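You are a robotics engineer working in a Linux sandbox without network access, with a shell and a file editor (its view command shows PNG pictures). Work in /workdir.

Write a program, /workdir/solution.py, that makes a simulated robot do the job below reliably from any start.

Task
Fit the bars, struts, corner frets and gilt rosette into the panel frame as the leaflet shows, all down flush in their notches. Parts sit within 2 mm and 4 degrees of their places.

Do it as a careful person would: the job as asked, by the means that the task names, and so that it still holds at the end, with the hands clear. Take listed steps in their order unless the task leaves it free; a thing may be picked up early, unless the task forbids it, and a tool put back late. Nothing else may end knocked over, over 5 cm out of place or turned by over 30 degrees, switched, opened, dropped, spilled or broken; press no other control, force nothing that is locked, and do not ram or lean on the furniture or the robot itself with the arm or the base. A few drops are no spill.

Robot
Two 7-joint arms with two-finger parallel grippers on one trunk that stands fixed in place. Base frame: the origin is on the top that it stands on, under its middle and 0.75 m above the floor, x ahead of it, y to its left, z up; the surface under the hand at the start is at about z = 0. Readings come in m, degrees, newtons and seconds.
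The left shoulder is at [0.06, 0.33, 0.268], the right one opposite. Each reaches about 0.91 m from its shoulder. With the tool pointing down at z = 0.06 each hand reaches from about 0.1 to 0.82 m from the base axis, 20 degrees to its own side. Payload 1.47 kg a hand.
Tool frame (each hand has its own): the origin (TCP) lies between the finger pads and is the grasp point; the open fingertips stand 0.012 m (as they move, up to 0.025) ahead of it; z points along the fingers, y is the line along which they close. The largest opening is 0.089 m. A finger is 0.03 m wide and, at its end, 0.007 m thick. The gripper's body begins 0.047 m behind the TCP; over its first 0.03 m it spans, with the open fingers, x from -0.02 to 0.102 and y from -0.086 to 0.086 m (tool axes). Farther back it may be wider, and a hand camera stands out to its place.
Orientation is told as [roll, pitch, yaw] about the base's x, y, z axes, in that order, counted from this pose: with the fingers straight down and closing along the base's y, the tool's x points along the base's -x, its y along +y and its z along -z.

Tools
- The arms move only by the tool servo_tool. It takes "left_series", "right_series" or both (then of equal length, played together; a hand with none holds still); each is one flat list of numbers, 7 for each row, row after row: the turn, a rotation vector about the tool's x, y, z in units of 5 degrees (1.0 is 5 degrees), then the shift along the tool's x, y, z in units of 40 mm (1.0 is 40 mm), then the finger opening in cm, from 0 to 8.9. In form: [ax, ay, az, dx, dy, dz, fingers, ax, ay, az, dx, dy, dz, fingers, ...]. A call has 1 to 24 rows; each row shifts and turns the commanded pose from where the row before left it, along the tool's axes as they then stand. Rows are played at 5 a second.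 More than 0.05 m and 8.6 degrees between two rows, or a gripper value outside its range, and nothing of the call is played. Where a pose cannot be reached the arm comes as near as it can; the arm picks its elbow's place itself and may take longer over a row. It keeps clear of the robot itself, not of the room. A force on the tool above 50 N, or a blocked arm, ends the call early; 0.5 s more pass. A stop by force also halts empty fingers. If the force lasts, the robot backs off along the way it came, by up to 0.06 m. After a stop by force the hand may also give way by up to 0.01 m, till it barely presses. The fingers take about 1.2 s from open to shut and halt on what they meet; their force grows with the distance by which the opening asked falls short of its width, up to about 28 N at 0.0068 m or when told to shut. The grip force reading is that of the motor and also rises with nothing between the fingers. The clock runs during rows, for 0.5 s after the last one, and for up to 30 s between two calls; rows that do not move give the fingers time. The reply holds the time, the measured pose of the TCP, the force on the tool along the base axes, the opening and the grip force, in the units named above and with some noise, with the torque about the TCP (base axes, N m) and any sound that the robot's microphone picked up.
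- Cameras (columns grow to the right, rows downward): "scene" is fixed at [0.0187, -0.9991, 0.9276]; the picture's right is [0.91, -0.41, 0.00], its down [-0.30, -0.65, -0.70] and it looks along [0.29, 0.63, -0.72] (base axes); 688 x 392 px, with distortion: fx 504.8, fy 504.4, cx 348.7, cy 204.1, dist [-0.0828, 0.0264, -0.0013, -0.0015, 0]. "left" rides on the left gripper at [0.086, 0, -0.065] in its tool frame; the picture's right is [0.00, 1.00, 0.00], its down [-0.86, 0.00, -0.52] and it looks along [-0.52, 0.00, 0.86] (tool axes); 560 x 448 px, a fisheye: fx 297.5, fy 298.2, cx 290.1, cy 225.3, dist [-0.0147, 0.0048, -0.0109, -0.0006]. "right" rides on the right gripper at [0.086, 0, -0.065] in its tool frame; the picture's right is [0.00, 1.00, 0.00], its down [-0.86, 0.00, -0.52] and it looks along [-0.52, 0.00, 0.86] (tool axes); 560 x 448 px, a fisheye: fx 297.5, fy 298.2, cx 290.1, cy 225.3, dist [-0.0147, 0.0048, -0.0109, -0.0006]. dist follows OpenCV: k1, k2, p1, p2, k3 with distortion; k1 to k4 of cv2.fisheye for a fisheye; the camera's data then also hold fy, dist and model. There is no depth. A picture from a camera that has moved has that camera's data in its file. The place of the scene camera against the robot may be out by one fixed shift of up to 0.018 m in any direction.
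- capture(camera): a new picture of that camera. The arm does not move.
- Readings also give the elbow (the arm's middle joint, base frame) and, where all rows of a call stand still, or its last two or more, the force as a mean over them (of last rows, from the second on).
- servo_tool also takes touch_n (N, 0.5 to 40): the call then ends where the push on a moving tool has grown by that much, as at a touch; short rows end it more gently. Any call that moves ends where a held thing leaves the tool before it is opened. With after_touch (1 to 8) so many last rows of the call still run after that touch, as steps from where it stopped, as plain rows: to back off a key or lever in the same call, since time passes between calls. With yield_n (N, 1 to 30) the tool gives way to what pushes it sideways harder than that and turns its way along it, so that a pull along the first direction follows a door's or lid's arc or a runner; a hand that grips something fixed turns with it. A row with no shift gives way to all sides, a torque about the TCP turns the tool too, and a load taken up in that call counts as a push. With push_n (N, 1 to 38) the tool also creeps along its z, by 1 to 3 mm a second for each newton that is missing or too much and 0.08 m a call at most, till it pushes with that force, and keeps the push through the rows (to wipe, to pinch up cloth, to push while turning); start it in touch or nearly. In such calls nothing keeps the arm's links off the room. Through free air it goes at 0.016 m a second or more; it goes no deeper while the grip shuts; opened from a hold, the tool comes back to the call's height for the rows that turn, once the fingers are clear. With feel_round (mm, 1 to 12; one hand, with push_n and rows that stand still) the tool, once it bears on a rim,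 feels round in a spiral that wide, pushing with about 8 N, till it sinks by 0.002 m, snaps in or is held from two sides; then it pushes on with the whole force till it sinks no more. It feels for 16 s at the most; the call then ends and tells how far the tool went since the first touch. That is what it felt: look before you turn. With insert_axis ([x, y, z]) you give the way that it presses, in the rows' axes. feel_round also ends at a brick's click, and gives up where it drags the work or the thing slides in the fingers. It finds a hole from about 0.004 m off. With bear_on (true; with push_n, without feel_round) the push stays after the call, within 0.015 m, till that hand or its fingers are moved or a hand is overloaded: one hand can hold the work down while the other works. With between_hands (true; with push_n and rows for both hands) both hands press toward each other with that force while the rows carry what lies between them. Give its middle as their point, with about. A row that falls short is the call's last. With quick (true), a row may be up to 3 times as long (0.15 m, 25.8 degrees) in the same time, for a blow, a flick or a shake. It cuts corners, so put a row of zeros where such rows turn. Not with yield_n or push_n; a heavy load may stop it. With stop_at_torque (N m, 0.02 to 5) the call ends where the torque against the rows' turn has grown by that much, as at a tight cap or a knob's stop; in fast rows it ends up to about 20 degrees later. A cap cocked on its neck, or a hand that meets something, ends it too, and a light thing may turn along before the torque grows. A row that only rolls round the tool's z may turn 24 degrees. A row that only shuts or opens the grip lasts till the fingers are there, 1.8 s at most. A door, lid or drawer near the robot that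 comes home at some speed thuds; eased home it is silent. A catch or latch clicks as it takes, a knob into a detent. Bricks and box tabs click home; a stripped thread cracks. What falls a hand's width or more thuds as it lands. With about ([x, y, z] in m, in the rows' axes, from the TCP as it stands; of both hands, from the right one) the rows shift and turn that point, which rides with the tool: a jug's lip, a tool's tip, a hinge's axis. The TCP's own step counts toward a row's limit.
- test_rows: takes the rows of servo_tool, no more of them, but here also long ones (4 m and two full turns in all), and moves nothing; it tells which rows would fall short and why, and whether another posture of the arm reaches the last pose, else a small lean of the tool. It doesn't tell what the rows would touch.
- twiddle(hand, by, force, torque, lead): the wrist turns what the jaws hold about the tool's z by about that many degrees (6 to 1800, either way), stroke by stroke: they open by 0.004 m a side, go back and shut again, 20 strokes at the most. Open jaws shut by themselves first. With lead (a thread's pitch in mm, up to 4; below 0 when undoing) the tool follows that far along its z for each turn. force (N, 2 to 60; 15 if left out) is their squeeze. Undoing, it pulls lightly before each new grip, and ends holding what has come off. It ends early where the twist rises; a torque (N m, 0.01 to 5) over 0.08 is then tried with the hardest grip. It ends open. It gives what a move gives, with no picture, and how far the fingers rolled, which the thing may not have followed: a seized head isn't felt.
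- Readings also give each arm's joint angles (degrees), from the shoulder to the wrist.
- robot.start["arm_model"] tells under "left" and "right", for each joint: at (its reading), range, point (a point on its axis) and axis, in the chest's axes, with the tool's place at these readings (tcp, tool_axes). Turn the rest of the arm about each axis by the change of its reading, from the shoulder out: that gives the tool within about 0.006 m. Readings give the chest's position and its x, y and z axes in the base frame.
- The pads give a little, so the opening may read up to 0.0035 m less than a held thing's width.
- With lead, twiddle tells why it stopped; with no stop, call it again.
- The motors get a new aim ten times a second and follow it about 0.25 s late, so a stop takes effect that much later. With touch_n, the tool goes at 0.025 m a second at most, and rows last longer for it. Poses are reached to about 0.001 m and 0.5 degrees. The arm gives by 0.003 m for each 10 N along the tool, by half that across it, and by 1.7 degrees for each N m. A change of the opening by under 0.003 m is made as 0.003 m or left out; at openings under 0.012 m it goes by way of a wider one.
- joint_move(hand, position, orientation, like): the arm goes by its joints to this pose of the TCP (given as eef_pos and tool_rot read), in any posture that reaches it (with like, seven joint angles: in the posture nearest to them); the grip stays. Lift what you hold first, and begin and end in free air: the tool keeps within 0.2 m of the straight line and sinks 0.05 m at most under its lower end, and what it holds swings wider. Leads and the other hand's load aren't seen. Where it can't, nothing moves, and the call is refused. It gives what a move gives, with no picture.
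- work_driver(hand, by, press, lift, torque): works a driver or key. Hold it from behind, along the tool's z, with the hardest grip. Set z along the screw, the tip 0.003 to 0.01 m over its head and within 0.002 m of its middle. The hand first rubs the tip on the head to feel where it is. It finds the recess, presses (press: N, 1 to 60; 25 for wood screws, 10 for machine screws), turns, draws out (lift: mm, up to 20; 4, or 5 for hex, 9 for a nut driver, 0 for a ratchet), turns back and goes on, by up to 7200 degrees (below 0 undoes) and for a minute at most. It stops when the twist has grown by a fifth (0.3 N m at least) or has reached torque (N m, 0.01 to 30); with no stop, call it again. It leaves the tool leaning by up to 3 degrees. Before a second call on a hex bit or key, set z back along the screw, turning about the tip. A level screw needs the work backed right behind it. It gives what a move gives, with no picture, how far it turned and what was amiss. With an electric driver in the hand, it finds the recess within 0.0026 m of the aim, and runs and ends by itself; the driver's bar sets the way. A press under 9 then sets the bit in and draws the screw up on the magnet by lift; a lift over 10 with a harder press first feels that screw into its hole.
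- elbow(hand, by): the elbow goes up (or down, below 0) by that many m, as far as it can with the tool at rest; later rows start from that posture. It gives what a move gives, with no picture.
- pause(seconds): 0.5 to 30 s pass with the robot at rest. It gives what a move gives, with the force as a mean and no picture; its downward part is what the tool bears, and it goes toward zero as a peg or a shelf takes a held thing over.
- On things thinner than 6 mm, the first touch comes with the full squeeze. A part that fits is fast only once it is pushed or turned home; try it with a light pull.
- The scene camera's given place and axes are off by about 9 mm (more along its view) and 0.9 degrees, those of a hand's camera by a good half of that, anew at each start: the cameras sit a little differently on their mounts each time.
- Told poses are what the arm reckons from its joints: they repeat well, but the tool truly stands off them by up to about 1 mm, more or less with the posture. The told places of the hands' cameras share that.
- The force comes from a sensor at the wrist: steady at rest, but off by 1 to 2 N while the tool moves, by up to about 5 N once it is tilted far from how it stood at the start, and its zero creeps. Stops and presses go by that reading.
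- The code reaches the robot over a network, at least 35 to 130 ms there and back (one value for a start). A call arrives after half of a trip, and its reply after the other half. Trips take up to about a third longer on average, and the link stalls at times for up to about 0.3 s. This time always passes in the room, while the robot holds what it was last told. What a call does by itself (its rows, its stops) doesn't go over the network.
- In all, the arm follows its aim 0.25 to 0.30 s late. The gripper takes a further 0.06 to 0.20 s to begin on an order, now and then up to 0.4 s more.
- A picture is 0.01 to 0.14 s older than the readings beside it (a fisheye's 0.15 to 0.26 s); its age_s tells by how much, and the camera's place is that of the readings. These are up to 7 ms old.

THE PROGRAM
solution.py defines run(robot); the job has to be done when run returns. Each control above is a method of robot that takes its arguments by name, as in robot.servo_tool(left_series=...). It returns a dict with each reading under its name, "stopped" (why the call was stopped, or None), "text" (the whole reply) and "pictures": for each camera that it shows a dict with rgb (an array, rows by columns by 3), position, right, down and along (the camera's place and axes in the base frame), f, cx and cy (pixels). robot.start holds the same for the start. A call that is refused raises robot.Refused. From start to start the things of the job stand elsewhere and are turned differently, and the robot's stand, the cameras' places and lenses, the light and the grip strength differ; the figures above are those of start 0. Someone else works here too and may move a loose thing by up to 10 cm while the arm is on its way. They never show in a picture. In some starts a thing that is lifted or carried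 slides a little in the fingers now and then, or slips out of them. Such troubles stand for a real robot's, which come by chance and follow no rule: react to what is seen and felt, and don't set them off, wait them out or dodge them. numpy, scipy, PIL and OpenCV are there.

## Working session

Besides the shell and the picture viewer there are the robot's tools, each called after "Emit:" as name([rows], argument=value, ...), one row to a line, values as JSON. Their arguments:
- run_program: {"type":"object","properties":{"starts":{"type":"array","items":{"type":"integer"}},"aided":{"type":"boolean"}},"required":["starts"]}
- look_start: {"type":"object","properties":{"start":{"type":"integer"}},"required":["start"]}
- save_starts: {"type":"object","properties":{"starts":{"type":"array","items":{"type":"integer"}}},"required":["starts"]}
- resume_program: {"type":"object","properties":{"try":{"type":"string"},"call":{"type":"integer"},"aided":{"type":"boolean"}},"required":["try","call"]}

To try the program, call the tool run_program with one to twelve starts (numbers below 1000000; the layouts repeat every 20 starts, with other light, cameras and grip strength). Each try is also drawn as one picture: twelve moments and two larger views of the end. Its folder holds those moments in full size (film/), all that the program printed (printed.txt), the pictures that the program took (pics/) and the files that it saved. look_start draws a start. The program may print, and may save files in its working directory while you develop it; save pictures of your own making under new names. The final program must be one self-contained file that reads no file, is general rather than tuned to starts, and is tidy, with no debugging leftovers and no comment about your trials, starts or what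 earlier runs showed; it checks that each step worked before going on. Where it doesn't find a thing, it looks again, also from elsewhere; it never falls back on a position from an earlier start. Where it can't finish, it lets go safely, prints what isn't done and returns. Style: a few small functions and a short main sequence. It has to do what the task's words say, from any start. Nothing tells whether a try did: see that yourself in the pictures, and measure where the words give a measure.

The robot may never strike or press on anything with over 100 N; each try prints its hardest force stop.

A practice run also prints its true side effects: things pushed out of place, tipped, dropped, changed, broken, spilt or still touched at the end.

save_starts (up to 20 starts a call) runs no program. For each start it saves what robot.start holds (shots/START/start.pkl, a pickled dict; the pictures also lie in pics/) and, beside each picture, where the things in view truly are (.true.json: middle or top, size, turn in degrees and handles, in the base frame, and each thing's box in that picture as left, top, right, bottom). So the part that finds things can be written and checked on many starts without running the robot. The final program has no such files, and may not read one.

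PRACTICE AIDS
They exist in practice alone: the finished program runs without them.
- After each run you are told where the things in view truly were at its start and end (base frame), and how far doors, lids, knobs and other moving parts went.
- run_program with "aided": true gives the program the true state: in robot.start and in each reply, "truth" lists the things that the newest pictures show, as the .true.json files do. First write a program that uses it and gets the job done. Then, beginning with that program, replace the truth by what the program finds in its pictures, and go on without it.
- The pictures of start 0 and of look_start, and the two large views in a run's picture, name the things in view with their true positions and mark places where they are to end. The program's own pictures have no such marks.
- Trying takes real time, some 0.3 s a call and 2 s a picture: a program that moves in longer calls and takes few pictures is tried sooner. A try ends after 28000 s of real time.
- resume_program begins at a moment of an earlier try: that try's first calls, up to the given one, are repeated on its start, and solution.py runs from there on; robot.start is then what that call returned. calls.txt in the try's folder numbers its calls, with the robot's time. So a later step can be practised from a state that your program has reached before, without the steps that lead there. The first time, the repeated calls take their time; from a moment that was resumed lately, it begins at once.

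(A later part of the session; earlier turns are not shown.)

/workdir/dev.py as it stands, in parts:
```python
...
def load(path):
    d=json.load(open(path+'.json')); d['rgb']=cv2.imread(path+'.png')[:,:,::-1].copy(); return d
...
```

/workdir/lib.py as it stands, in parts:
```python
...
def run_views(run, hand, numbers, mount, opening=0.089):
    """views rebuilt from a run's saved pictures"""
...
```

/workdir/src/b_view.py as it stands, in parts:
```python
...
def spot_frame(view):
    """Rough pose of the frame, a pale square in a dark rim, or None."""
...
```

Emit:
run_program(starts=[108,109,110,111,112,113,114,115,116,117,118,119])

```text
start 108: the program ran to its end; ended at 867 s after 496 calls; force stops 0; side effects: none; picture: runs/031_start108/film.png
truly, at the start (base frame, m): notched bar middle [0.348, 0.109, 0.021], turned 0.0 degrees; notched bar middle [0.348, 0.209, 0.021], turned 1.0 degrees; bridging bar middle [0.338, 0.159, 0.021], turned -1.0 degrees; bridging bar middle [0.358, 0.259, 0.021], turned 0.0 degrees; short strut middle [0.443, -0.256, 0.021], turned 2.0 degrees; short strut middle [0.443, -0.306, 0.021], turned -2.0 degrees; short strut middle [0.422, -0.374, 0.021], turned 136.0 degrees; short strut middle [0.484, -0.403, 0.021], turned -80.0 degrees; corner fret middle [0.324, -0.243, 0.021], turned 51.0 degrees; corner fret middle [0.338, -0.346, 0.021], turned 180.0 degrees; corner fret middle [0.338, -0.421, 0.021], turned 0.0 degrees; corner fret middle [0.257, -0.326, 0.021], turned 41.0 degrees; gilt rosette middle [0.246, -0.489, 0.023], turned 107.0 degrees; lattice panel leaflet middle [0.623, -0.087, 0.133], turned -89.0 degrees; panel frame middle [0.338, -0.076, 0.023], turned -90.0 degrees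; green work board middle [0.338, -0.076, 0.006], turned -90.0 degrees
truly, at the end (base frame, m): notched bar middle [0.38, -0.075, 0.025], turned 90.0 degrees; notched bar middle [0.296, -0.075, 0.025], turned -90.0 degrees; bridging bar middle [0.338, -0.033, 0.025], turned 0.0 degrees; bridging bar middle [0.338, -0.117, 0.025], turned 0.0 degrees; short strut middle [0.417, -0.075, 0.025], turned 0.0 degrees; short strut middle [0.338, 0.004, 0.025], turned 90.0 degrees; short strut middle [0.258, -0.075, 0.025], turned 180.0 degrees; short strut middle [0.338, -0.154, 0.025], turned -90.0 degrees; corner fret middle [0.243, 0.019, 0.025], turned 90.0 degrees; corner fret middle [0.243, -0.169, 0.025], turned 180.0 degrees; corner fret middle [0.432, 0.019, 0.025], turned 0.0 degrees; corner fret middle [0.432, -0.169, 0.025], turned -90.0 degrees; gilt rosette middle [0.338, -0.075, 0.032], turned -180.0 degrees; paper cup middle [0.24, -0.62, 0.075], turned -105.0 degrees; sip flap middle [0.338, -0.638, 0.018], turned to 0.0 degrees (shut 0.0, open 184.0); cup lid middle [0.365, -0.645, 0.009], turned -105.0 degrees
truly, parts that move: sip flap turns from 0 (shut) to 184 (open) degrees: 0 at the start, 0 to 0 on the way, 0 at the end
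Looking again: the left hand was stopped on its way.
Looking again: the left hand finds no strut to take.
Not fitted: nothing

start 109: the program ran to its end; ended at 703 s after 410 calls; force stops 0; side effects: none; picture: runs/031_start109/film.png
truly, at the start (base frame, m): notched bar middle [0.398, 0.159, 0.021], turned 0.0 degrees; notched bar middle [0.398, 0.259, 0.021], turned 1.0 degrees; bridging bar middle [0.388, 0.209, 0.021], turned -1.0 degrees; bridging bar middle [0.408, 0.309, 0.021], turned 0.0 degrees; short strut middle [0.493, -0.206, 0.021], turned 2.0 degrees; short strut middle [0.493, -0.256, 0.021], turned -2.0 degrees; short strut middle [0.426, -0.336, 0.021], turned -140.0 degrees; short strut middle [0.489, -0.387, 0.021], turned -89.0 degrees; corner fret middle [0.382, -0.18, 0.021], turned -87.0 degrees; corner fret middle [0.396, -0.262, 0.021], turned -147.0 degrees; corner fret middle [0.428, -0.417, 0.021], turned 172.0 degrees; corner fret middle [0.318, -0.216, 0.021], turned 90.0 degrees; gilt rosette middle [0.225, -0.329, 0.028], turned 73.0 degrees; panel frame middle [0.388, -0.026, 0.023], turned -90.0 degrees; green work board middle [0.388, -0.026, 0.006], turned -90.0 degrees; paper cup middle [0.29, -0.57, 0.075], turned -105.0 degrees
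truly, at the end (base frame, m): notched bar middle [0.43, -0.026, 0.025], turned -90.0 degrees; notched bar middle [0.346, -0.026, 0.025], turned -90.0 degrees; bridging bar middle [0.388, 0.017, 0.025], turned 0.0 degrees; bridging bar middle [0.388, -0.068, 0.025], turned 0.0 degrees; short strut middle [0.309, -0.026, 0.025], turned 0.0 degrees; short strut middle [0.467, -0.026, 0.025], turned 0.0 degrees; short strut middle [0.388, 0.054, 0.025], turned -90.0 degrees; short strut middle [0.388, -0.105, 0.025], turned -90.0 degrees; corner fret middle [0.482, -0.12, 0.025], turned -90.0 degrees; corner fret middle [0.294, -0.12, 0.025], turned -180.0 degrees; corner fret middle [0.482, 0.069, 0.025], turned 0.0 degrees; corner fret middle [0.294, 0.068, 0.025], turned 90.0 degrees; gilt rosette middle [0.389, -0.026, 0.032], turned 90.0 degrees; paper cup middle [0.29, -0.57, 0.075], turned -105.0 degrees; sip flap middle [0.388, -0.588, 0.018], turned to 0.0 degrees (shut 0.0, open 184.0); cup lid middle [0.415, -0.595, 0.009], turned -105.0 degrees
truly, parts that move: sip flap turns from 0 (shut) to 184 (open) degrees: 0 at the start, 0 to 0 on the way, 0 at the end
Looking again: the left hand finds no strut to take.
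Not fitted: nothing

start 110: the program ran to its end; ended at 924 s after 515 calls; force stops 0; side effects: none; picture: runs/031_start110/film.png
truly, at the start (base frame, m): notched bar middle [0.398, 0.159, 0.021], turned 0.0 degrees; notched bar middle [0.398, 0.259, 0.021], turned 1.0 degrees; bridging bar middle [0.388, 0.209, 0.021], turned -1.0 degrees; bridging bar middle [0.408, 0.309, 0.021], turned 0.0 degrees; short strut middle [0.446, -0.186, 0.021], turned -19.0 degrees; short strut middle [0.466, -0.4, 0.021], turned 71.0 degrees; short strut middle [0.485, -0.264, 0.021], turned 73.0 degrees; short strut middle [0.493, -0.356, 0.021], turned -2.0 degrees; corner fret middle [0.388, -0.216, 0.021], turned -90.0 degrees; corner fret middle [0.378, -0.315, 0.021], turned 113.0 degrees; corner fret middle [0.391, -0.429, 0.009], turned 40.0 degrees; corner fret middle [0.231, -0.204, 0.021], turned -119.0 degrees; gilt rosette middle [0.238, -0.344, 0.028], turned 29.0 degrees; panel frame middle [0.388, -0.026, 0.023], turned -90.0 degrees; green work board middle [0.388, -0.026, 0.006], turned -90.0 degrees; lattice panel leaflet middle [0.664, -0.054, 0.133], turned -91.0 degrees
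truly, at the end (base frame, m): notched bar middle [0.428, -0.024, 0.025], turned -90.0 degrees; notched bar middle [0.344, -0.024, 0.025], turned -90.0 degrees; bridging bar middle [0.386, 0.018, 0.025], turned 0.0 degrees; bridging bar middle [0.386, -0.066, 0.025], turned 0.0 degrees; short strut middle [0.307, -0.025, 0.025], turned 0.0 degrees; short strut middle [0.386, 0.055, 0.025], turned 90.0 degrees; short strut middle [0.387, -0.103, 0.025], turned 90.0 degrees; short strut middle [0.466, -0.024, 0.025], turned 0.0 degrees; corner fret middle [0.481, -0.118, 0.025], turned -90.0 degrees; corner fret middle [0.293, -0.119, 0.025], turned -180.0 degrees; corner fret middle [0.48, 0.07, 0.025], turned 0.0 degrees; corner fret middle [0.292, 0.069, 0.025], turned 90.0 degrees; gilt rosette middle [0.386, -0.024, 0.032], turned 90.0 degrees; paper cup middle [0.29, -0.57, 0.075], turned -105.0 degrees; sip flap middle [0.388, -0.588, 0.018], turned to 0.0 degrees (shut 0.0, open 184.0); cup lid middle [0.415, -0.595, 0.009], turned -105.0 degrees
truly, parts that move: sip flap turns from 0 (shut) to 184 (open) degrees: 0 at the start, 0 to 0 on the way, 0 at the end
Looking again: the left hand finds no strut to take.
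Looking again: the fingers missed the strut.
Looking again: the right hand was stopped on its way.
Not fitted: nothing

start 111: the program ran to its end; ended at 641 s after 406 calls; force stops 0; side effects: none; picture: runs/031_start111/film.png
truly, at the start (base frame, m): notched bar middle [0.398, 0.209, 0.021], turned 0.0 degrees; notched bar middle [0.428, 0.336, 0.021], turned 175.0 degrees; bridging bar middle [0.388, 0.259, 0.021], turned -1.0 degrees; bridging bar middle [0.408, 0.359, 0.021], turned 0.0 degrees; short strut middle [0.492, -0.142, 0.021], turned -157.0 degrees; short strut middle [0.52, -0.223, 0.021], turned 9.0 degrees; short strut middle [0.46, -0.346, 0.021], turned 2.0 degrees; short strut middle [0.494, -0.277, 0.021], turned -4.0 degrees; corner fret middle [0.34, -0.337, 0.021], turned -162.0 degrees; corner fret middle [0.382, -0.213, 0.021], turned -175.0 degrees; corner fret middle [0.263, -0.358, 0.021], turned -86.0 degrees; corner fret middle [0.303, -0.146, 0.021], turned -101.0 degrees; gilt rosette middle [0.238, -0.254, 0.028], turned -140.0 degrees; panel frame middle [0.388, 0.024, 0.023], turned -90.0 degrees; green work board middle [0.388, 0.024, 0.006], turned -90.0 degrees; lattice panel leaflet middle [0.669, 0.104, 0.133], turned -91.0 degrees
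truly, at the end (base frame, m): notched bar middle [0.346, 0.025, 0.025], turned -90.0 degrees; notched bar middle [0.43, 0.024, 0.025], turned 90.0 degrees; bridging bar middle [0.388, 0.067, 0.025], turned 0.0 degrees; bridging bar middle [0.388, -0.018, 0.025], turned 0.0 degrees; short strut middle [0.388, -0.055, 0.025], turned -90.0 degrees; short strut middle [0.309, 0.024, 0.025], turned 0.0 degrees; short strut middle [0.388, 0.104, 0.025], turned 90.0 degrees; short strut middle [0.467, 0.024, 0.025], turned 0.0 degrees; corner fret middle [0.294, 0.119, 0.025], turned 90.0 degrees; corner fret middle [0.294, -0.07, 0.025], turned -180.0 degrees; corner fret middle [0.482, 0.118, 0.025], turned 0.0 degrees; corner fret middle [0.482, -0.07, 0.025], turned -90.0 degrees; gilt rosette middle [0.388, 0.025, 0.032], turned -90.0 degrees; paper cup middle [0.29, -0.52, 0.075], turned -105.0 degrees; sip flap middle [0.388, -0.538, 0.018], turned to 0.0 degrees (shut 0.0, open 184.0); cup lid middle [0.415, -0.545, 0.009], turned -105.0 degrees
truly, parts that move: sip flap turns from 0 (shut) to 184 (open) degrees: 0 at the start, 0 to 0 on the way, 0 at the end
Looking again: the left hand finds no strut to take.
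Not fitted: nothing

start 112: the program ran to its end; ended at 45 s after 22 calls; force stops 0; side effects: none; picture: runs/031_start112/film.png
truly, at the start (base frame, m): notched bar middle [0.348, 0.209, 0.021], turned 0.0 degrees; notched bar middle [0.348, 0.309, 0.021], turned 1.0 degrees; bridging bar middle [0.338, 0.259, 0.021], turned -1.0 degrees; bridging bar middle [0.362, 0.378, 0.021], turned -177.0 degrees; short strut middle [0.443, -0.156, 0.021], turned 2.0 degrees; short strut middle [0.443, -0.206, 0.021], turned -2.0 degrees; short strut middle [0.37, -0.316, 0.021], turned 59.0 degrees; short strut middle [0.435, -0.344, 0.021], turned 103.0 degrees; corner fret middle [0.153, -0.094, 0.013], turned 107.0 degrees; corner fret middle [0.338, -0.246, 0.021], turned 180.0 degrees; corner fret middle [0.263, -0.351, 0.021], turned -25.0 degrees; corner fret middle [0.319, -0.134, 0.021], turned -21.0 degrees; gilt rosette middle [0.186, -0.246, 0.028], turned 60.0 degrees; panel frame middle [0.338, 0.024, 0.023], turned -90.0 degrees; lattice panel leaflet middle [0.623, 0.008, 0.133], turned -89.0 degrees; green work board middle [0.338, 0.024, 0.006], turned -90.0 degrees
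truly, at the end (base frame, m): notched bar middle [0.348, 0.209, 0.021], turned 0.0 degrees; notched bar middle [0.348, 0.309, 0.021], turned 1.0 degrees; bridging bar middle [0.338, 0.259, 0.021], turned -1.0 degrees; bridging bar middle [0.362, 0.378, 0.021], turned -177.0 degrees; short strut middle [0.443, -0.156, 0.021], turned 2.0 degrees; short strut middle [0.443, -0.206, 0.021], turned -2.0 degrees; short strut middle [0.37, -0.316, 0.021], turned 59.0 degrees; short strut middle [0.435, -0.344, 0.021], turned 103.0 degrees; corner fret middle [0.153, -0.094, 0.013], turned 107.0 degrees; corner fret middle [0.338, -0.246, 0.021], turned 180.0 degrees; corner fret middle [0.263, -0.351, 0.021], turned -25.0 degrees; corner fret middle [0.319, -0.134, 0.021], turned -21.0 degrees; gilt rosette middle [0.186, -0.246, 0.028], turned 60.0 degrees; paper cup middle [0.24, -0.52, 0.075], turned -105.0 degrees; sip flap middle [0.338, -0.538, 0.018], turned to 0.0 degrees (shut 0.0, open 184.0); cup lid middle [0.365, -0.545, 0.009], turned -105.0 degrees
truly, parts that move: sip flap turns from 0 (shut) to 184 (open) degrees: 0 at the start, 0 to 0 on the way, 0 at the end
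Looking again: the left hand was stopped on its way.
Looking again: the left hand was stopped on its way.
Looking again: the left hand was stopped on its way.
Looking again: the left hand was stopped on its way.
Looking again: the left hand was stopped on its way.
Looking again: the left hand was stopped on its way.
Looking again: the left hand was stopped on its way.
Looking again: the left hand was stopped on its way.
Looking again: the left hand was stopped on its way.
Looking again: the left hand was stopped on its way.
Not fitted: notched bar, notched bar, bridging bar, bridging bar, strut, strut, strut, strut, corner fret, corner fret, corner fret, corner fret, rosette

start 113: the program ran to its end; ended at 661 s after 423 calls; force stops 0; side effects: none; picture: runs/031_start113/film.png
truly, at the start (base frame, m): notched bar middle [0.348, 0.159, 0.021], turned 0.0 degrees; notched bar middle [0.348, 0.259, 0.021], turned 1.0 degrees; bridging bar middle [0.338, 0.209, 0.021], turned -1.0 degrees; bridging bar middle [0.358, 0.309, 0.021], turned 0.0 degrees; short strut middle [0.443, -0.206, 0.021], turned 2.0 degrees; short strut middle [0.443, -0.256, 0.021], turned -2.0 degrees; short strut middle [0.455, -0.282, 0.021], turned -172.0 degrees; short strut middle [0.402, -0.359, 0.021], turned 33.0 degrees; corner fret middle [0.338, -0.216, 0.021], turned -90.0 degrees; corner fret middle [0.329, -0.389, 0.021], turned -174.0 degrees; corner fret middle [0.494, -0.404, 0.021], turned -93.0 degrees; corner fret middle [0.227, -0.244, 0.021], turned -20.0 degrees; gilt rosette middle [0.19, -0.367, 0.028], turned 141.0 degrees; cup lid middle [0.768, -0.353, 0.153], turned 33.0 degrees; water jug middle [0.515, -0.66, 0.095], turned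 -90.0 degrees; sip flap middle [0.783, -0.376, 0.162], turned to 0.0 degrees (shut 0.0, open 184.0)
truly, at the end (base frame, m): notched bar middle [0.38, -0.025, 0.025], turned -90.0 degrees; notched bar middle [0.296, -0.025, 0.025], turned -90.0 degrees; bridging bar middle [0.338, 0.017, 0.025], turned 0.0 degrees; bridging bar middle [0.338, -0.067, 0.025], turned 0.0 degrees; short strut middle [0.417, -0.025, 0.025], turned 0.0 degrees; short strut middle [0.259, -0.025, 0.025], turned 0.0 degrees; short strut middle [0.338, -0.104, 0.025], turned -90.0 degrees; short strut middle [0.338, 0.054, 0.025], turned 90.0 degrees; corner fret middle [0.432, -0.119, 0.025], turned -89.0 degrees; corner fret middle [0.244, -0.12, 0.025], turned 180.0 degrees; corner fret middle [0.432, 0.069, 0.025], turned 0.0 degrees; corner fret middle [0.244, 0.069, 0.025], turned 90.0 degrees; gilt rosette middle [0.338, -0.025, 0.032], turned -179.0 degrees; paper cup middle [0.24, -0.57, 0.075], turned -105.0 degrees; sip flap middle [0.338, -0.588, 0.018], turned to 0.0 degrees (shut 0.0, open 184.0); cup lid middle [0.365, -0.595, 0.009], turned -105.0 degrees
truly, parts that move: sip flap turns from 0 (shut) to 184 (open) degrees: 0 at the start, 0 to 0 on the way, 0 at the end
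Looking again: the left hand finds no strut to take.
Not fitted: nothing

start 114: the program ran to its end; ended at 925 s after 520 calls; force stops 0; side effects: none; picture: runs/031_start114/film.png
truly, at the start (base frame, m): notched bar middle [0.398, 0.159, 0.021], turned 0.0 degrees; notched bar middle [0.398, 0.259, 0.021], turned 1.0 degrees; bridging bar middle [0.388, 0.209, 0.021], turned -1.0 degrees; bridging bar middle [0.408, 0.309, 0.021], turned 0.0 degrees; short strut middle [0.493, -0.206, 0.021], turned 2.0 degrees; short strut middle [0.493, -0.256, 0.021], turned -2.0 degrees; short strut middle [0.507, -0.304, 0.021], turned 76.0 degrees; short strut middle [0.513, -0.393, 0.021], turned 106.0 degrees; corner fret middle [0.361, -0.423, 0.018], turned 88.0 degrees; corner fret middle [0.403, -0.297, 0.021], turned 6.0 degrees; corner fret middle [0.447, -0.444, 0.009], turned 171.0 degrees; corner fret middle [0.318, -0.216, 0.021], turned 90.0 degrees; gilt rosette middle [0.264, -0.337, 0.028], turned 11.0 degrees; panel frame middle [0.388, -0.026, 0.023], turned -90.0 degrees; green work board middle [0.388, -0.026, 0.006], turned -90.0 degrees; cup lid middle [0.788, -0.36, 0.153], turned 10.0 degrees
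truly, at the end (base frame, m): notched bar middle [0.43, -0.025, 0.025], turned -90.0 degrees; notched bar middle [0.346, -0.025, 0.025], turned -90.0 degrees; bridging bar middle [0.387, 0.017, 0.025], turned 0.0 degrees; bridging bar middle [0.388, -0.067, 0.025], turned 0.0 degrees; short strut middle [0.309, -0.026, 0.025], turned 0.0 degrees; short strut middle [0.467, -0.025, 0.025], turned 0.0 degrees; short strut middle [0.388, -0.105, 0.025], turned 90.0 degrees; short strut middle [0.387, 0.054, 0.025], turned 90.0 degrees; corner fret middle [0.482, -0.119, 0.025], turned -90.0 degrees; corner fret middle [0.482, 0.069, 0.025], turned 1.0 degrees; corner fret middle [0.294, -0.12, 0.025], turned -180.0 degrees; corner fret middle [0.293, 0.068, 0.025], turned 90.0 degrees; gilt rosette middle [0.387, -0.025, 0.032], turned 90.0 degrees; paper cup middle [0.29, -0.57, 0.075], turned -105.0 degrees; sip flap middle [0.388, -0.588, 0.018], turned to 0.0 degrees (shut 0.0, open 184.0); cup lid middle [0.415, -0.595, 0.009], turned -105.0 degrees
truly, parts that move: sip flap turns from 0 (shut) to 184 (open) degrees: 0 at the start, 0 to 0 on the way, 0 at the end
Looking again: the left hand finds no strut to take.
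Looking again: the fingers missed the corner fret.
Looking again: the corner fret has slid in the fingers.
Not fitted: nothing

start 115: the program ran to its end; ended at 789 s after 460 calls; force stops 0; side effects: none; picture: runs/031_start115/film.png
truly, at the start (base frame, m): notched bar middle [0.348, 0.209, 0.021], turned 0.0 degrees; notched bar middle [0.348, 0.309, 0.021], turned 1.0 degrees; bridging bar middle [0.338, 0.259, 0.021], turned -1.0 degrees; bridging bar middle [0.358, 0.359, 0.021], turned 0.0 degrees; short strut middle [0.443, -0.156, 0.021], turned 2.0 degrees; short strut middle [0.443, -0.206, 0.021], turned -2.0 degrees; short strut middle [0.443, -0.256, 0.021], turned 2.0 degrees; short strut middle [0.348, -0.25, 0.021], turned 123.0 degrees; corner fret middle [0.184, -0.155, 0.021], turned 115.0 degrees; corner fret middle [0.403, -0.35, 0.021], turned -105.0 degrees; corner fret middle [0.241, -0.355, 0.021], turned -161.0 degrees; corner fret middle [0.321, -0.172, 0.021], turned 67.0 degrees; gilt rosette middle [0.248, -0.266, 0.028], turned -87.0 degrees; panel frame middle [0.338, 0.024, 0.023], turned -90.0 degrees; green work board middle [0.338, 0.024, 0.006], turned -90.0 degrees; lattice panel leaflet middle [0.61, 0.01, 0.133], turned -90.0 degrees
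truly, at the end (base frame, m): notched bar middle [0.38, 0.024, 0.025], turned -90.0 degrees; notched bar middle [0.295, 0.024, 0.025], turned -90.0 degrees; bridging bar middle [0.337, -0.018, 0.025], turned 0.0 degrees; bridging bar middle [0.337, 0.067, 0.025], turned 0.0 degrees; short strut middle [0.338, -0.055, 0.025], turned 90.0 degrees; short strut middle [0.417, 0.025, 0.025], turned 0.0 degrees; short strut middle [0.337, 0.104, 0.025], turned 90.0 degrees; short strut middle [0.258, 0.024, 0.025], turned -180.0 degrees; corner fret middle [0.244, -0.07, 0.025], turned 180.0 degrees; corner fret middle [0.432, -0.07, 0.025], turned -90.0 degrees; corner fret middle [0.432, 0.119, 0.025], turned 0.0 degrees; corner fret middle [0.243, 0.118, 0.025], turned 90.0 degrees; gilt rosette middle [0.337, 0.024, 0.032], turned -90.0 degrees; paper cup middle [0.24, -0.52, 0.075], turned -105.0 degrees; sip flap middle [0.338, -0.538, 0.018], turned to 0.0 degrees (shut 0.0, open 184.0); cup lid middle [0.365, -0.545, 0.009], turned -105.0 degrees
truly, parts that move: sip flap turns from 0 (shut) to 184 (open) degrees: 0 at the start, 0 to 0 on the way, 0 at the end
Looking again: the left hand was stopped on its way.
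Looking again: the left hand finds no strut to take.
Not fitted: nothing

start 116: the program ran to its end; ended at 692 s after 410 calls; force stops 0; side effects: none; picture: runs/031_start116/film.png
truly, at the start (base frame, m): notched bar middle [0.398, 0.109, 0.021], turned 0.0 degrees; notched bar middle [0.398, 0.209, 0.021], turned 1.0 degrees; bridging bar middle [0.388, 0.159, 0.021], turned -1.0 degrees; bridging bar middle [0.408, 0.259, 0.021], turned 0.0 degrees; short strut middle [0.493, -0.256, 0.021], turned 2.0 degrees; short strut middle [0.493, -0.306, 0.021], turned -2.0 degrees; short strut middle [0.498, -0.338, 0.021], turned -173.0 degrees; short strut middle [0.458, -0.443, 0.021], turned -48.0 degrees; corner fret middle [0.388, -0.266, 0.021], turned -90.0 degrees; corner fret middle [0.388, -0.346, 0.021], turned 180.0 degrees; corner fret middle [0.364, -0.44, 0.021], turned -31.0 degrees; corner fret middle [0.296, -0.238, 0.021], turned -18.0 degrees; gilt rosette middle [0.251, -0.379, 0.028], turned 4.0 degrees; lattice panel leaflet middle [0.666, -0.056, 0.133], turned -91.0 degrees; paper cup middle [0.29, -0.62, 0.075], turned -105.0 degrees; panel frame middle [0.388, -0.076, 0.023], turned -90.0 degrees
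truly, at the end (base frame, m): notched bar middle [0.429, -0.076, 0.025], turned -90.0 degrees; notched bar middle [0.346, -0.075, 0.025], turned -90.0 degrees; bridging bar middle [0.388, -0.034, 0.025], turned 0.0 degrees; bridging bar middle [0.387, -0.117, 0.025], turned 0.0 degrees; short strut middle [0.467, -0.076, 0.025], turned 0.0 degrees; short strut middle [0.308, -0.075, 0.025], turned 0.0 degrees; short strut middle [0.387, 0.004, 0.025], turned -90.0 degrees; short strut middle [0.387, -0.155, 0.025], turned -90.0 degrees; corner fret middle [0.481, -0.17, 0.025], turned -90.0 degrees; corner fret middle [0.293, -0.17, 0.025], turned 180.0 degrees; corner fret middle [0.294, 0.019, 0.025], turned 89.0 degrees; corner fret middle [0.482, 0.019, 0.025], turned 0.0 degrees; gilt rosette middle [0.387, -0.075, 0.032], turned 90.0 degrees; paper cup middle [0.29, -0.62, 0.075], turned -105.0 degrees; sip flap middle [0.388, -0.638, 0.018], turned to 0.0 degrees (shut 0.0, open 184.0); cup lid middle [0.415, -0.645, 0.009], turned -105.0 degrees
truly, parts that move: sip flap turns from 0 (shut) to 184 (open) degrees: 0 at the start, 0 to 0 on the way, 0 at the end
Looking again: the left hand finds no strut to take.
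Not fitted: nothing

start 117: the program ran to its end; ended at 761 s after 435 calls; force stops 0; side effects: none; picture: runs/031_start117/film.png
truly, at the start (base frame, m): notched bar middle [0.348, 0.159, 0.021], turned 0.0 degrees; notched bar middle [0.348, 0.259, 0.021], turned 1.0 degrees; bridging bar middle [0.338, 0.209, 0.021], turned -1.0 degrees; bridging bar middle [0.358, 0.309, 0.021], turned 0.0 degrees; short strut middle [0.443, -0.206, 0.021], turned 2.0 degrees; short strut middle [0.414, -0.385, 0.021], turned -29.0 degrees; short strut middle [0.485, -0.286, 0.021], turned -25.0 degrees; short strut middle [0.443, -0.356, 0.021], turned -2.0 degrees; corner fret middle [0.338, -0.216, 0.021], turned -90.0 degrees; corner fret middle [0.364, -0.285, 0.021], turned -18.0 degrees; corner fret middle [0.327, -0.363, 0.021], turned -92.0 degrees; corner fret middle [0.199, -0.266, 0.021], turned 159.0 degrees; gilt rosette middle [0.21, -0.377, 0.028], turned -55.0 degrees; lattice panel leaflet middle [0.619, -0.03, 0.133], turned -92.0 degrees; panel frame middle [0.338, -0.026, 0.023], turned -90.0 degrees; green work board middle [0.338, -0.026, 0.006], turned -90.0 degrees
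truly, at the end (base frame, m): notched bar middle [0.38, -0.026, 0.025], turned -90.0 degrees; notched bar middle [0.296, -0.027, 0.025], turned -90.0 degrees; bridging bar middle [0.338, 0.015, 0.025], turned 0.0 degrees; bridging bar middle [0.338, -0.069, 0.025], turned 0.0 degrees; short strut middle [0.417, -0.026, 0.025], turned 0.0 degrees; short strut middle [0.338, -0.106, 0.025], turned 90.0 degrees; short strut middle [0.259, -0.027, 0.025], turned 0.0 degrees; short strut middle [0.338, 0.053, 0.025], turned 90.0 degrees; corner fret middle [0.432, -0.121, 0.025], turned -90.0 degrees; corner fret middle [0.244, 0.067, 0.025], turned 90.0 degrees; corner fret middle [0.431, 0.068, 0.025], turned 0.0 degrees; corner fret middle [0.245, -0.121, 0.025], turned 180.0 degrees; gilt rosette middle [0.338, -0.027, 0.032], turned 0.0 degrees; paper cup middle [0.24, -0.57, 0.075], turned -105.0 degrees; sip flap middle [0.338, -0.588, 0.018], turned to 0.0 degrees (shut 0.0, open 184.0); cup lid middle [0.365, -0.595, 0.009], turned -105.0 degrees
truly, parts that move: sip flap turns from 0 (shut) to 184 (open) degrees: 0 at the start, 0 to 0 on the way, 0 at the end
Looking again: the left hand finds no strut to take.
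Not fitted: nothing

start 118: the program ran to its end; ended at 829 s after 471 calls; force stops 0; side effects: none; picture: runs/031_start118/film.png
truly, at the start (base frame, m): notched bar middle [0.348, 0.209, 0.021], turned 0.0 degrees; notched bar middle [0.398, 0.308, 0.021], turned 10.0 degrees; bridging bar middle [0.307, 0.437, 0.009], turned -175.0 degrees; bridging bar middle [0.358, 0.359, 0.021], turned 0.0 degrees; short strut middle [0.443, -0.156, 0.021], turned 2.0 degrees; short strut middle [0.44, -0.203, 0.021], turned 21.0 degrees; short strut middle [0.379, -0.234, 0.021], turned 89.0 degrees; short strut middle [0.484, -0.258, 0.021], turned 16.0 degrees; corner fret middle [0.338, -0.166, 0.021], turned -90.0 degrees; corner fret middle [0.338, -0.246, 0.021], turned 180.0 degrees; corner fret middle [0.252, -0.232, 0.021], turned -19.0 degrees; corner fret middle [0.268, -0.166, 0.021], turned 90.0 degrees; gilt rosette middle [0.224, -0.333, 0.028], turned 49.0 degrees; panel frame middle [0.338, 0.024, 0.023], turned -90.0 degrees; green work board middle [0.338, 0.024, 0.006], turned -90.0 degrees; lattice panel leaflet middle [0.61, 0.01, 0.133], turned -90.0 degrees
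truly, at the end (base frame, m): notched bar middle [0.38, 0.024, 0.025], turned -90.0 degrees; notched bar middle [0.296, 0.024, 0.025], turned -90.0 degrees; bridging bar middle [0.338, -0.018, 0.025], turned -180.0 degrees; bridging bar middle [0.338, 0.066, 0.025], turned 0.0 degrees; short strut middle [0.417, 0.024, 0.025], turned 0.0 degrees; short strut middle [0.338, 0.103, 0.025], turned 90.0 degrees; short strut middle [0.259, 0.024, 0.025], turned -180.0 degrees; short strut middle [0.339, -0.055, 0.025], turned 90.0 degrees; corner fret middle [0.433, -0.07, 0.025], turned -90.0 degrees; corner fret middle [0.244, -0.071, 0.025], turned -180.0 degrees; corner fret middle [0.432, 0.119, 0.025], turned 0.0 degrees; corner fret middle [0.244, 0.118, 0.025], turned 91.0 degrees; gilt rosette middle [0.338, 0.024, 0.032], turned 90.0 degrees; paper cup middle [0.24, -0.52, 0.075], turned -105.0 degrees; sip flap middle [0.338, -0.538, 0.018], turned to 0.0 degrees (shut 0.0, open 184.0); cup lid middle [0.365, -0.545, 0.009], turned -105.0 degrees
truly, parts that move: sip flap turns from 0 (shut) to 184 (open) degrees: 0 at the start, 0 to 0 on the way, 0 at the end
Looking again: the left hand finds no strut to take.
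Looking again: the fingers missed the strut.
Not fitted: nothing

start 119: the program ran to its end; ended at 1052 s after 586 calls; force stops 0; side effects: none; picture: runs/031_start119/film.png
truly, at the start (base frame, m): notched bar middle [0.398, 0.159, 0.021], turned 0.0 degrees; notched bar middle [0.398, 0.259, 0.021], turned 1.0 degrees; bridging bar middle [0.388, 0.209, 0.021], turned -1.0 degrees; bridging bar middle [0.408, 0.309, 0.021], turned 0.0 degrees; short strut middle [0.524, -0.137, 0.021], turned -90.0 degrees; short strut middle [0.493, -0.256, 0.021], turned -2.0 degrees; short strut middle [0.463, -0.283, 0.021], turned 22.0 degrees; short strut middle [0.493, -0.356, 0.021], turned -2.0 degrees; corner fret middle [0.388, -0.216, 0.021], turned -90.0 degrees; corner fret middle [0.384, -0.291, 0.021], turned 96.0 degrees; corner fret middle [0.237, -0.373, 0.021], turned -86.0 degrees; corner fret middle [0.472, -0.435, 0.008], turned -166.0 degrees; gilt rosette middle [0.293, -0.221, 0.028], turned 175.0 degrees; panel frame middle [0.388, -0.026, 0.023], turned -90.0 degrees; green work board middle [0.388, -0.026, 0.006], turned -90.0 degrees; lattice panel leaflet middle [0.669, -0.076, 0.133], turned -91.0 degrees
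truly, at the end (base frame, m): notched bar middle [0.43, -0.025, 0.025], turned -90.0 degrees; notched bar middle [0.346, -0.025, 0.025], turned -90.0 degrees; bridging bar middle [0.388, 0.017, 0.025], turned 0.0 degrees; bridging bar middle [0.388, -0.067, 0.025], turned 0.0 degrees; short strut middle [0.388, -0.104, 0.025], turned -90.0 degrees; short strut middle [0.309, -0.025, 0.025], turned 0.0 degrees; short strut middle [0.388, 0.054, 0.025], turned 90.0 degrees; short strut middle [0.467, -0.025, 0.025], turned 0.0 degrees; corner fret middle [0.482, -0.119, 0.025], turned -89.0 degrees; corner fret middle [0.294, -0.12, 0.025], turned -180.0 degrees; corner fret middle [0.482, 0.07, 0.025], turned 0.0 degrees; corner fret middle [0.293, 0.069, 0.025], turned 90.0 degrees; gilt rosette middle [0.388, -0.025, 0.032], turned 180.0 degrees; paper cup middle [0.29, -0.57, 0.075], turned -105.0 degrees; sip flap middle [0.388, -0.588, 0.018], turned to 0.0 degrees (shut 0.0, open 184.0); cup lid middle [0.415, -0.595, 0.009], turned -105.0 degrees
truly, parts that move: sip flap turns from 0 (shut) to 184 (open) degrees: 0 at the start, 0 to 0 on the way, 0 at the end
Looking again: the left hand finds no strut to take.
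Looking again: the corner fret has slid in the fingers.
Looking again: the right hand was stopped on its way.
Looking again: the corner fret has slid in the fingers.
Not fitted: nothing
```

```bash
cd /workdir; md5sum solution.py; ls runs/031_start112 runs/031_start112/pics | head -30; cat cl.sh; cut -c1-260 runs/031_start112/calls.txt | head -30
```

```text
e8226bec3952bf90b0e33bd3970e02e8  solution.py
runs/031_start112:
calls.txt
film
film.png
pics
printed.txt
solution.py

runs/031_start112/pics:
000_left.json
000_left.png
000_right.json
000_right.png
000_scene.json
000_scene.png
008_left.json
008_left.png
013_left.json
013_left.png
# compact lines of a log: sh cl.sh RUN from to width
sed -n "$2,$3p" runs/$1/log.txt | sed 's/\["[a-z]* joints allow.*//; s/  */ /g; s/-0\. /0 /g; s/0\. /0 /g; s/\[ /[/g; s/ \]/]/g; s/the force on the tool changed.*/TOUCH/; s/{}//; s/ q \[[^]]*\] ez [0-9.]*//; s/stopped in row//' | grep -v "shot " | cut -c1-${4:-170}
1 5.5 s servo_tool
2 8.3 s servo_tool
3 13.7 s servo_tool
4 16.4 s servo_tool
5 17.3 s elbow
6 17.4 s capture
7 24.8 s servo_tool
8 27.1 s servo_tool
9 28.0 s elbow
10 28.1 s capture
11 29.9 s servo_tool
12 30.8 s servo_tool
13 31.6 s servo_tool
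14 32.5 s servo_tool
15 33.3 s servo_tool
16 34.2 s servo_tool
17 35.0 s servo_tool
18 35.9 s servo_tool
19 36.8 s servo_tool
20 37.6 s servo_tool
21 43.0 s servo_tool
22 44.7 s servo_tool
```

View /workdir/runs/031_start112/film.png

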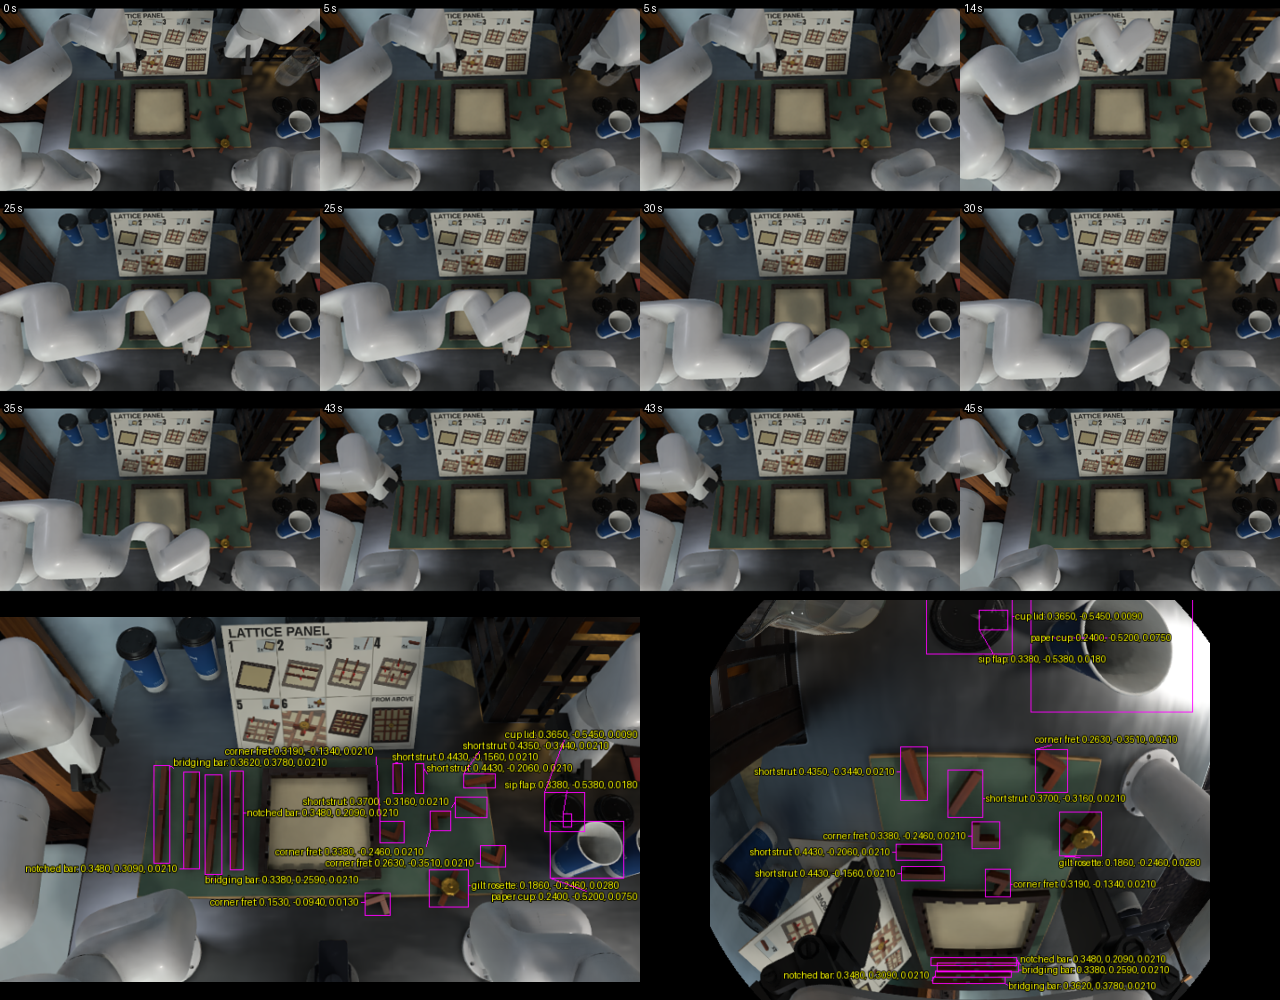

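```bash
cd /workdir; cat lib.py | head -60; cat runs/031_start112/pics/008_left.json | cut -c1-700; echo; ls runs/031_start108/pics | head -12; cut -c1-60 runs/031_start108/calls.txt | head -30 | tr '\n' ';'; echo; cut -c1-60 runs/031_start115/calls.txt | head -30 | tr '\n' ';'
```

```text
import pickle, json, sys, time, glob
_src=''.join(open(f'/workdir/src/{n}').read() for n in sorted(__import__('os').listdir('/workdir/src')) if n[1]=='_' and n.endswith('.py'))
open('/tmp/_all.py','w').write(_src)
exec(compile(_src,'/tmp/_all.py','exec'))
np.set_printoptions(precision=2, suppress=True, linewidth=170)
def draw(view,items,scale=1,g=0.6):
    im=cv2.resize(np.clip(view.image,0,255).astype(np.uint8)[:,:,::-1],None,fx=scale,fy=scale,interpolation=cv2.INTER_CUBIC)
    for it in items:
        shape,T=it[:2]
        pts,sl,off,w=measure(view,shape,T,2.5)
        col={'frame':(255,255,0),'notched bar':(0,255,255),'bridging bar':(255,0,255)}.get(shape.name,(0,255,255))
        for p in (view.pixel(pts)+.5)*scale-.5: cv2.circle(im,(int(round(p[0])),int(round(p[1]))),0 if scale<2 else 1,col,-1)
    return im
def mosaic(ims,cols,out='/workdir/v/t.png'):
    ims=list(ims)
    while len(ims)%cols: ims.append(ims[0]*0)
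    cv2.imwrite(out,np.vstack([np.hstack(ims[k:k+cols]) for k in range(0,len(ims),cols)]))
def log(*a): pass
def shot(*a): pass
SH={s.name:s for s in ORDER+[FRAME]}
def load_shot(f):
    d=pickle.load(open(f,'rb'))
    off=inv(View(d['lens'],d['tool'],d['opening'],np.zeros(6)).told)@d['T']
    v=View(d['lens'],d['tool'],d['opening'],np.r_[off[:3,3],rotvec(off)])
    return v,[Part(SH[n],T) for n,T in d['items']]
def run_views(run, hand, numbers, mount, opening=0.089):
    """views rebuilt from a run's saved pictures"""
    from PIL import Image
    run=glob.glob(f'/workdir/runs/{run}*')[0]; out=[]
    for n in numbers:
        lens=json.load(open(f'{run}/pics/{n:03d}_{hand}.json')); lens['rgb']=np.array(Image.open(f'{run}/pics/{n:03d}_{hand}.png').convert('RGB'))
        cam=np.eye(4); cam[:3,:3]=np.array([(0,1,0),(-.856,0,-.517),(-.517,0,.856)]).T; cam[:3,3]=(.086,0,-.065)
        told=np.eye(4); told[:3,:3]=np.array([lens[k] for k in ('right','down','along')]).T; told[:3,3]=lens['position']
        out.append(View(lens,told@inv(cam),opening,mount))
    return out
{"position": [0.4264, 0.0364, 0.3775], "right": [0.8168, -0.5769, 0.0018], "down": [-0.5761, -0.8157, 0.0515], "along": [-0.0283, -0.0431, -0.9987], "f": 297.5, "cx": 290.1, "cy": 225.3, "fy": 298.2, "dist": [-0.0147, 0.0048, -0.0109, -0.0006], "model": "fisheye", "age_s": 0.214}

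000_left.json
000_left.png
000_right.json
000_right.png
000_scene.json
000_scene.png
006_left.json
006_left.png
010_left.json
010_left.png
013_left.json
013_left.png
1 3.2 s servo_tool;2 4.4 s elbow;3 9.8 s servo_tool;4 12.4 s servo_tool;5 12.5 s capture;6 19.8 s servo_tool;7 21.1 s servo_tool;8 21.1 s capture;9 25.2 s servo_tool;10 25.3 s capture;11 28.3 s servo_tool;12 28.4 s capture;13 30.2 s servo_tool;14 30.3 s capture;15 33.6 s servo_tool;16 33.7 s capture;17 38.3 s servo_tool;18 38.4 s capture;19 42.0 s servo_tool;20 43.1 s elbow;21 43.2 s capture;22 44.6 s servo_tool;23 44.7 s capture;24 47.2 s servo_tool;25 48.2 s elbow;26 48.3 s capture;27 50.5 s servo_tool;28 51.6 s elbow;29 51.7 s capture;30 53.8 s servo_tool;
1 5.4 s servo_tool;2 8.2 s servo_tool;3 13.7 s servo_tool;4 16.3 s servo_tool;5 17.2 s elbow;6 17.3 s capture;7 24.8 s servo_tool;8 26.0 s servo_tool;9 26.1 s capture;10 30.1 s servo_tool;11 31.0 s elbow;12 31.1 s capture;13 34.1 s servo_tool;14 35.1 s elbow;15 35.1 s capture;16 37.0 s servo_tool;17 37.9 s elbow;18 38.0 s capture;19 41.2 s servo_tool;20 42.1 s elbow;21 42.2 s capture;22 47.1 s servo_tool;23 47.2 s capture;24 50.9 s servo_tool;25 51.8 s elbow;26 51.9 s capture;27 53.3 s servo_tool;28 53.4 s capture;29 55.9 s servo_tool;30 57.0 s elbow;
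```

View /workdir/runs/031_start112/pics/008_left.png

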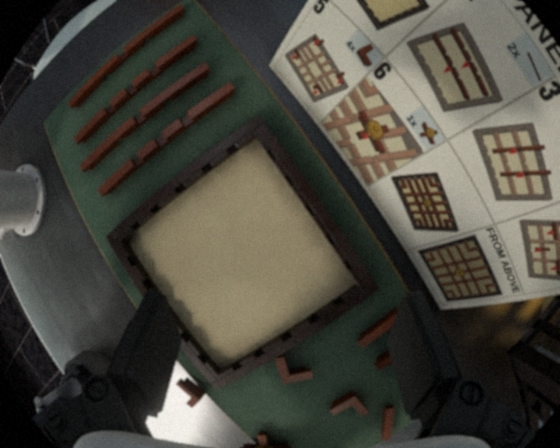

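```bash
cd /workdir; cat > t40.py <<'E'
from lib import *
import os
rows=[]
for run in sorted(glob.glob('runs/031_*')):
    n=sorted(int(os.path.basename(f)[:3]) for f in glob.glob(run+'/pics/*_left.png'))[1]
    v=run_views(os.path.basename(run),'left',[n],np.zeros(6))[0]
    T=spot_frame(v); print(run,n,None if T is None else (T[:2,3].round(3), round(np.degrees(np.arctan2(T[1,0],T[0,0])))))
E
python3 t40.py; ls runs | wc -l; ls shots | wc -l; sed -n '/^def spot_frame/,/^# ----/p' src/b_view.py
```

```text
runs/031_start108 6 (array([ 0.34, -0.07]), 0)
runs/031_start109 7 (array([ 0.4 , -0.03]), 0)
runs/031_start110 8 (array([ 0.4 , -0.03]), 0)
runs/031_start111 7 (array([0.39, 0.03]), 0)
runs/031_start112 8 (array([ 0.04, -0.13]), -45)
runs/031_start113 7 (array([ 0.34, -0.03]), 3)
runs/031_start114 8 (array([ 0.39, -0.03]), 0)
runs/031_start115 8 (array([0.34, 0.03]), 0)
runs/031_start116 6 (array([ 0.39, -0.08]), 0)
runs/031_start117 8 (array([ 0.34, -0.03]), 0)
runs/031_start118 8 (array([0.35, 0.03]), 0)
runs/031_start119 8 (array([ 0.39, -0.03]), 0)
102
20
def spot_frame(view):
    """Rough pose of the frame, a pale square in a dark rim, or None."""
    step, size = 3 * MM, (261, 261)
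    corner = np.r_[view.T[:2, 3] - 0.39, 0.02]
    shade = 2 * np.log(view.flat(view.image.mean(2), corner, size, step) + 1)
    clear = view.flat(view.clear, corner, size, step)
    cells = lattice(np.arange(-60, 61), np.arange(-60, 61), [0]) * step
    best = 0.3, None
    for turn in range(-45, 45, 3):
        sides = []
        for side in range(4):
            x, y = apply(spin(-turn - 90 * side), cells).T[:2].reshape(2, 121, 121)
            bands = [((abs(x - at) < 0.007) & (abs(y) < 0.1)).astype(np.float32) for at in (0.095, 0.119)]
            pale, dark = [cv2.filter2D(shade * clear, -1, b) / (cv2.filter2D(clear, -1, b) + 3) for b in bands]
            sides.append(pale - dark)
        contrast = np.min(sides, 0)
        cell = np.unravel_index(contrast.argmax(), size)
        if contrast[cell] > best[0]:
            best = contrast[cell], pose([*(corner[:2] + np.array(cell) * step), FRAME_HEIGHT]) @ spin(turn)
    return best[1]
```

```bash
cd /workdir; cat > t41.py <<'E'
from lib import *
import os,re
truth={}
for d in glob.glob('shots/*'):
    for f in glob.glob(d+'/**/*.true.json',recursive=True):
        j=json.load(open(f)); j=j if isinstance(j,list) else j.get('things',j)
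        for t in j:
            if isinstance(t,dict) and 'panel frame' in str(t.get('name')): truth[int(re.sub(r'\D','',d))%20]=np.array(t.get('middle',t.get('top'))[:2])
print(len(truth), {k:tuple(v.round(3).tolist()) for k,v in sorted(truth.items())})
out=[]
for run in sorted(glob.glob('runs/0*')):
    st=int(run.split('start')[1].split('_')[0])
    for hand in ('left','right'):
        for f in sorted(glob.glob(run+f'/pics/*_{hand}.json')):
            j=json.load(open(f)); n=int(os.path.basename(f)[:3])
            if n and abs(j['position'][2]-0.3775)<0.01 and j['along'][2]<-0.99 and st%20 in truth:
                out.append((os.path.basename(run),hand,n,truth[st%20])); break
pickle.dump(out,open('/tmp/firsts.pkl','wb')); print(len(out))
E
python3 t41.py; grep -l "was stopped on its way" runs/0*/printed.txt | wc -l; grep -c "was stopped on its way" runs/02[3-9]*/printed.txt runs/03*/printed.txt | grep -v ":0"; cat src/z_debug.txt | cut -c1-250
```

```text
14
runs/023_start100/printed.txt:1
runs/025_start4/printed.txt:1
runs/025_start9/printed.txt:2
runs/029_start1/printed.txt:4
runs/030_start10/printed.txt:1
runs/031_start108/printed.txt:1
runs/031_start110/printed.txt:1
runs/031_start112/printed.txt:10
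runs/031_start115/printed.txt:1
runs/031_start119/printed.txt:1


np.set_printoptions(precision=2, suppress=True, linewidth=400)
_LOG, _N = open('log.txt', 'w'), [0]


def log(*a):
    print(*[round(float(x), 3) if isinstance(x, (float, np.floating)) else x for x in a], file=_LOG, flush=True)


def shot(tag, view, items):
    import pickle
    _N[0] += 1
    log('   shot', _N[0], tag)
    pickle.dump(dict(lens=view.lens, tool=view.tool, opening=view.opening, T=view.T, items=[(p.shape.name, p.T) for p in items]), open(f's{_N[0]:03d}_{tag}.pkl', 'wb'))Traceback (most recent call last):
  File "/workdir/t41.py", line 8, in <module>
    if isinstance(t,dict) and 'panel frame' in str(t.get('name')): truth[int(re.sub(r'\D','',d))%20]=np.array(t.get('middle',t.get('top'))[:2])
                                                                                                              ~~~~~~~~~~~~~~~~~~~~~~~~~~~~^^^^
TypeError: 'NoneType' object is not subscriptable
```

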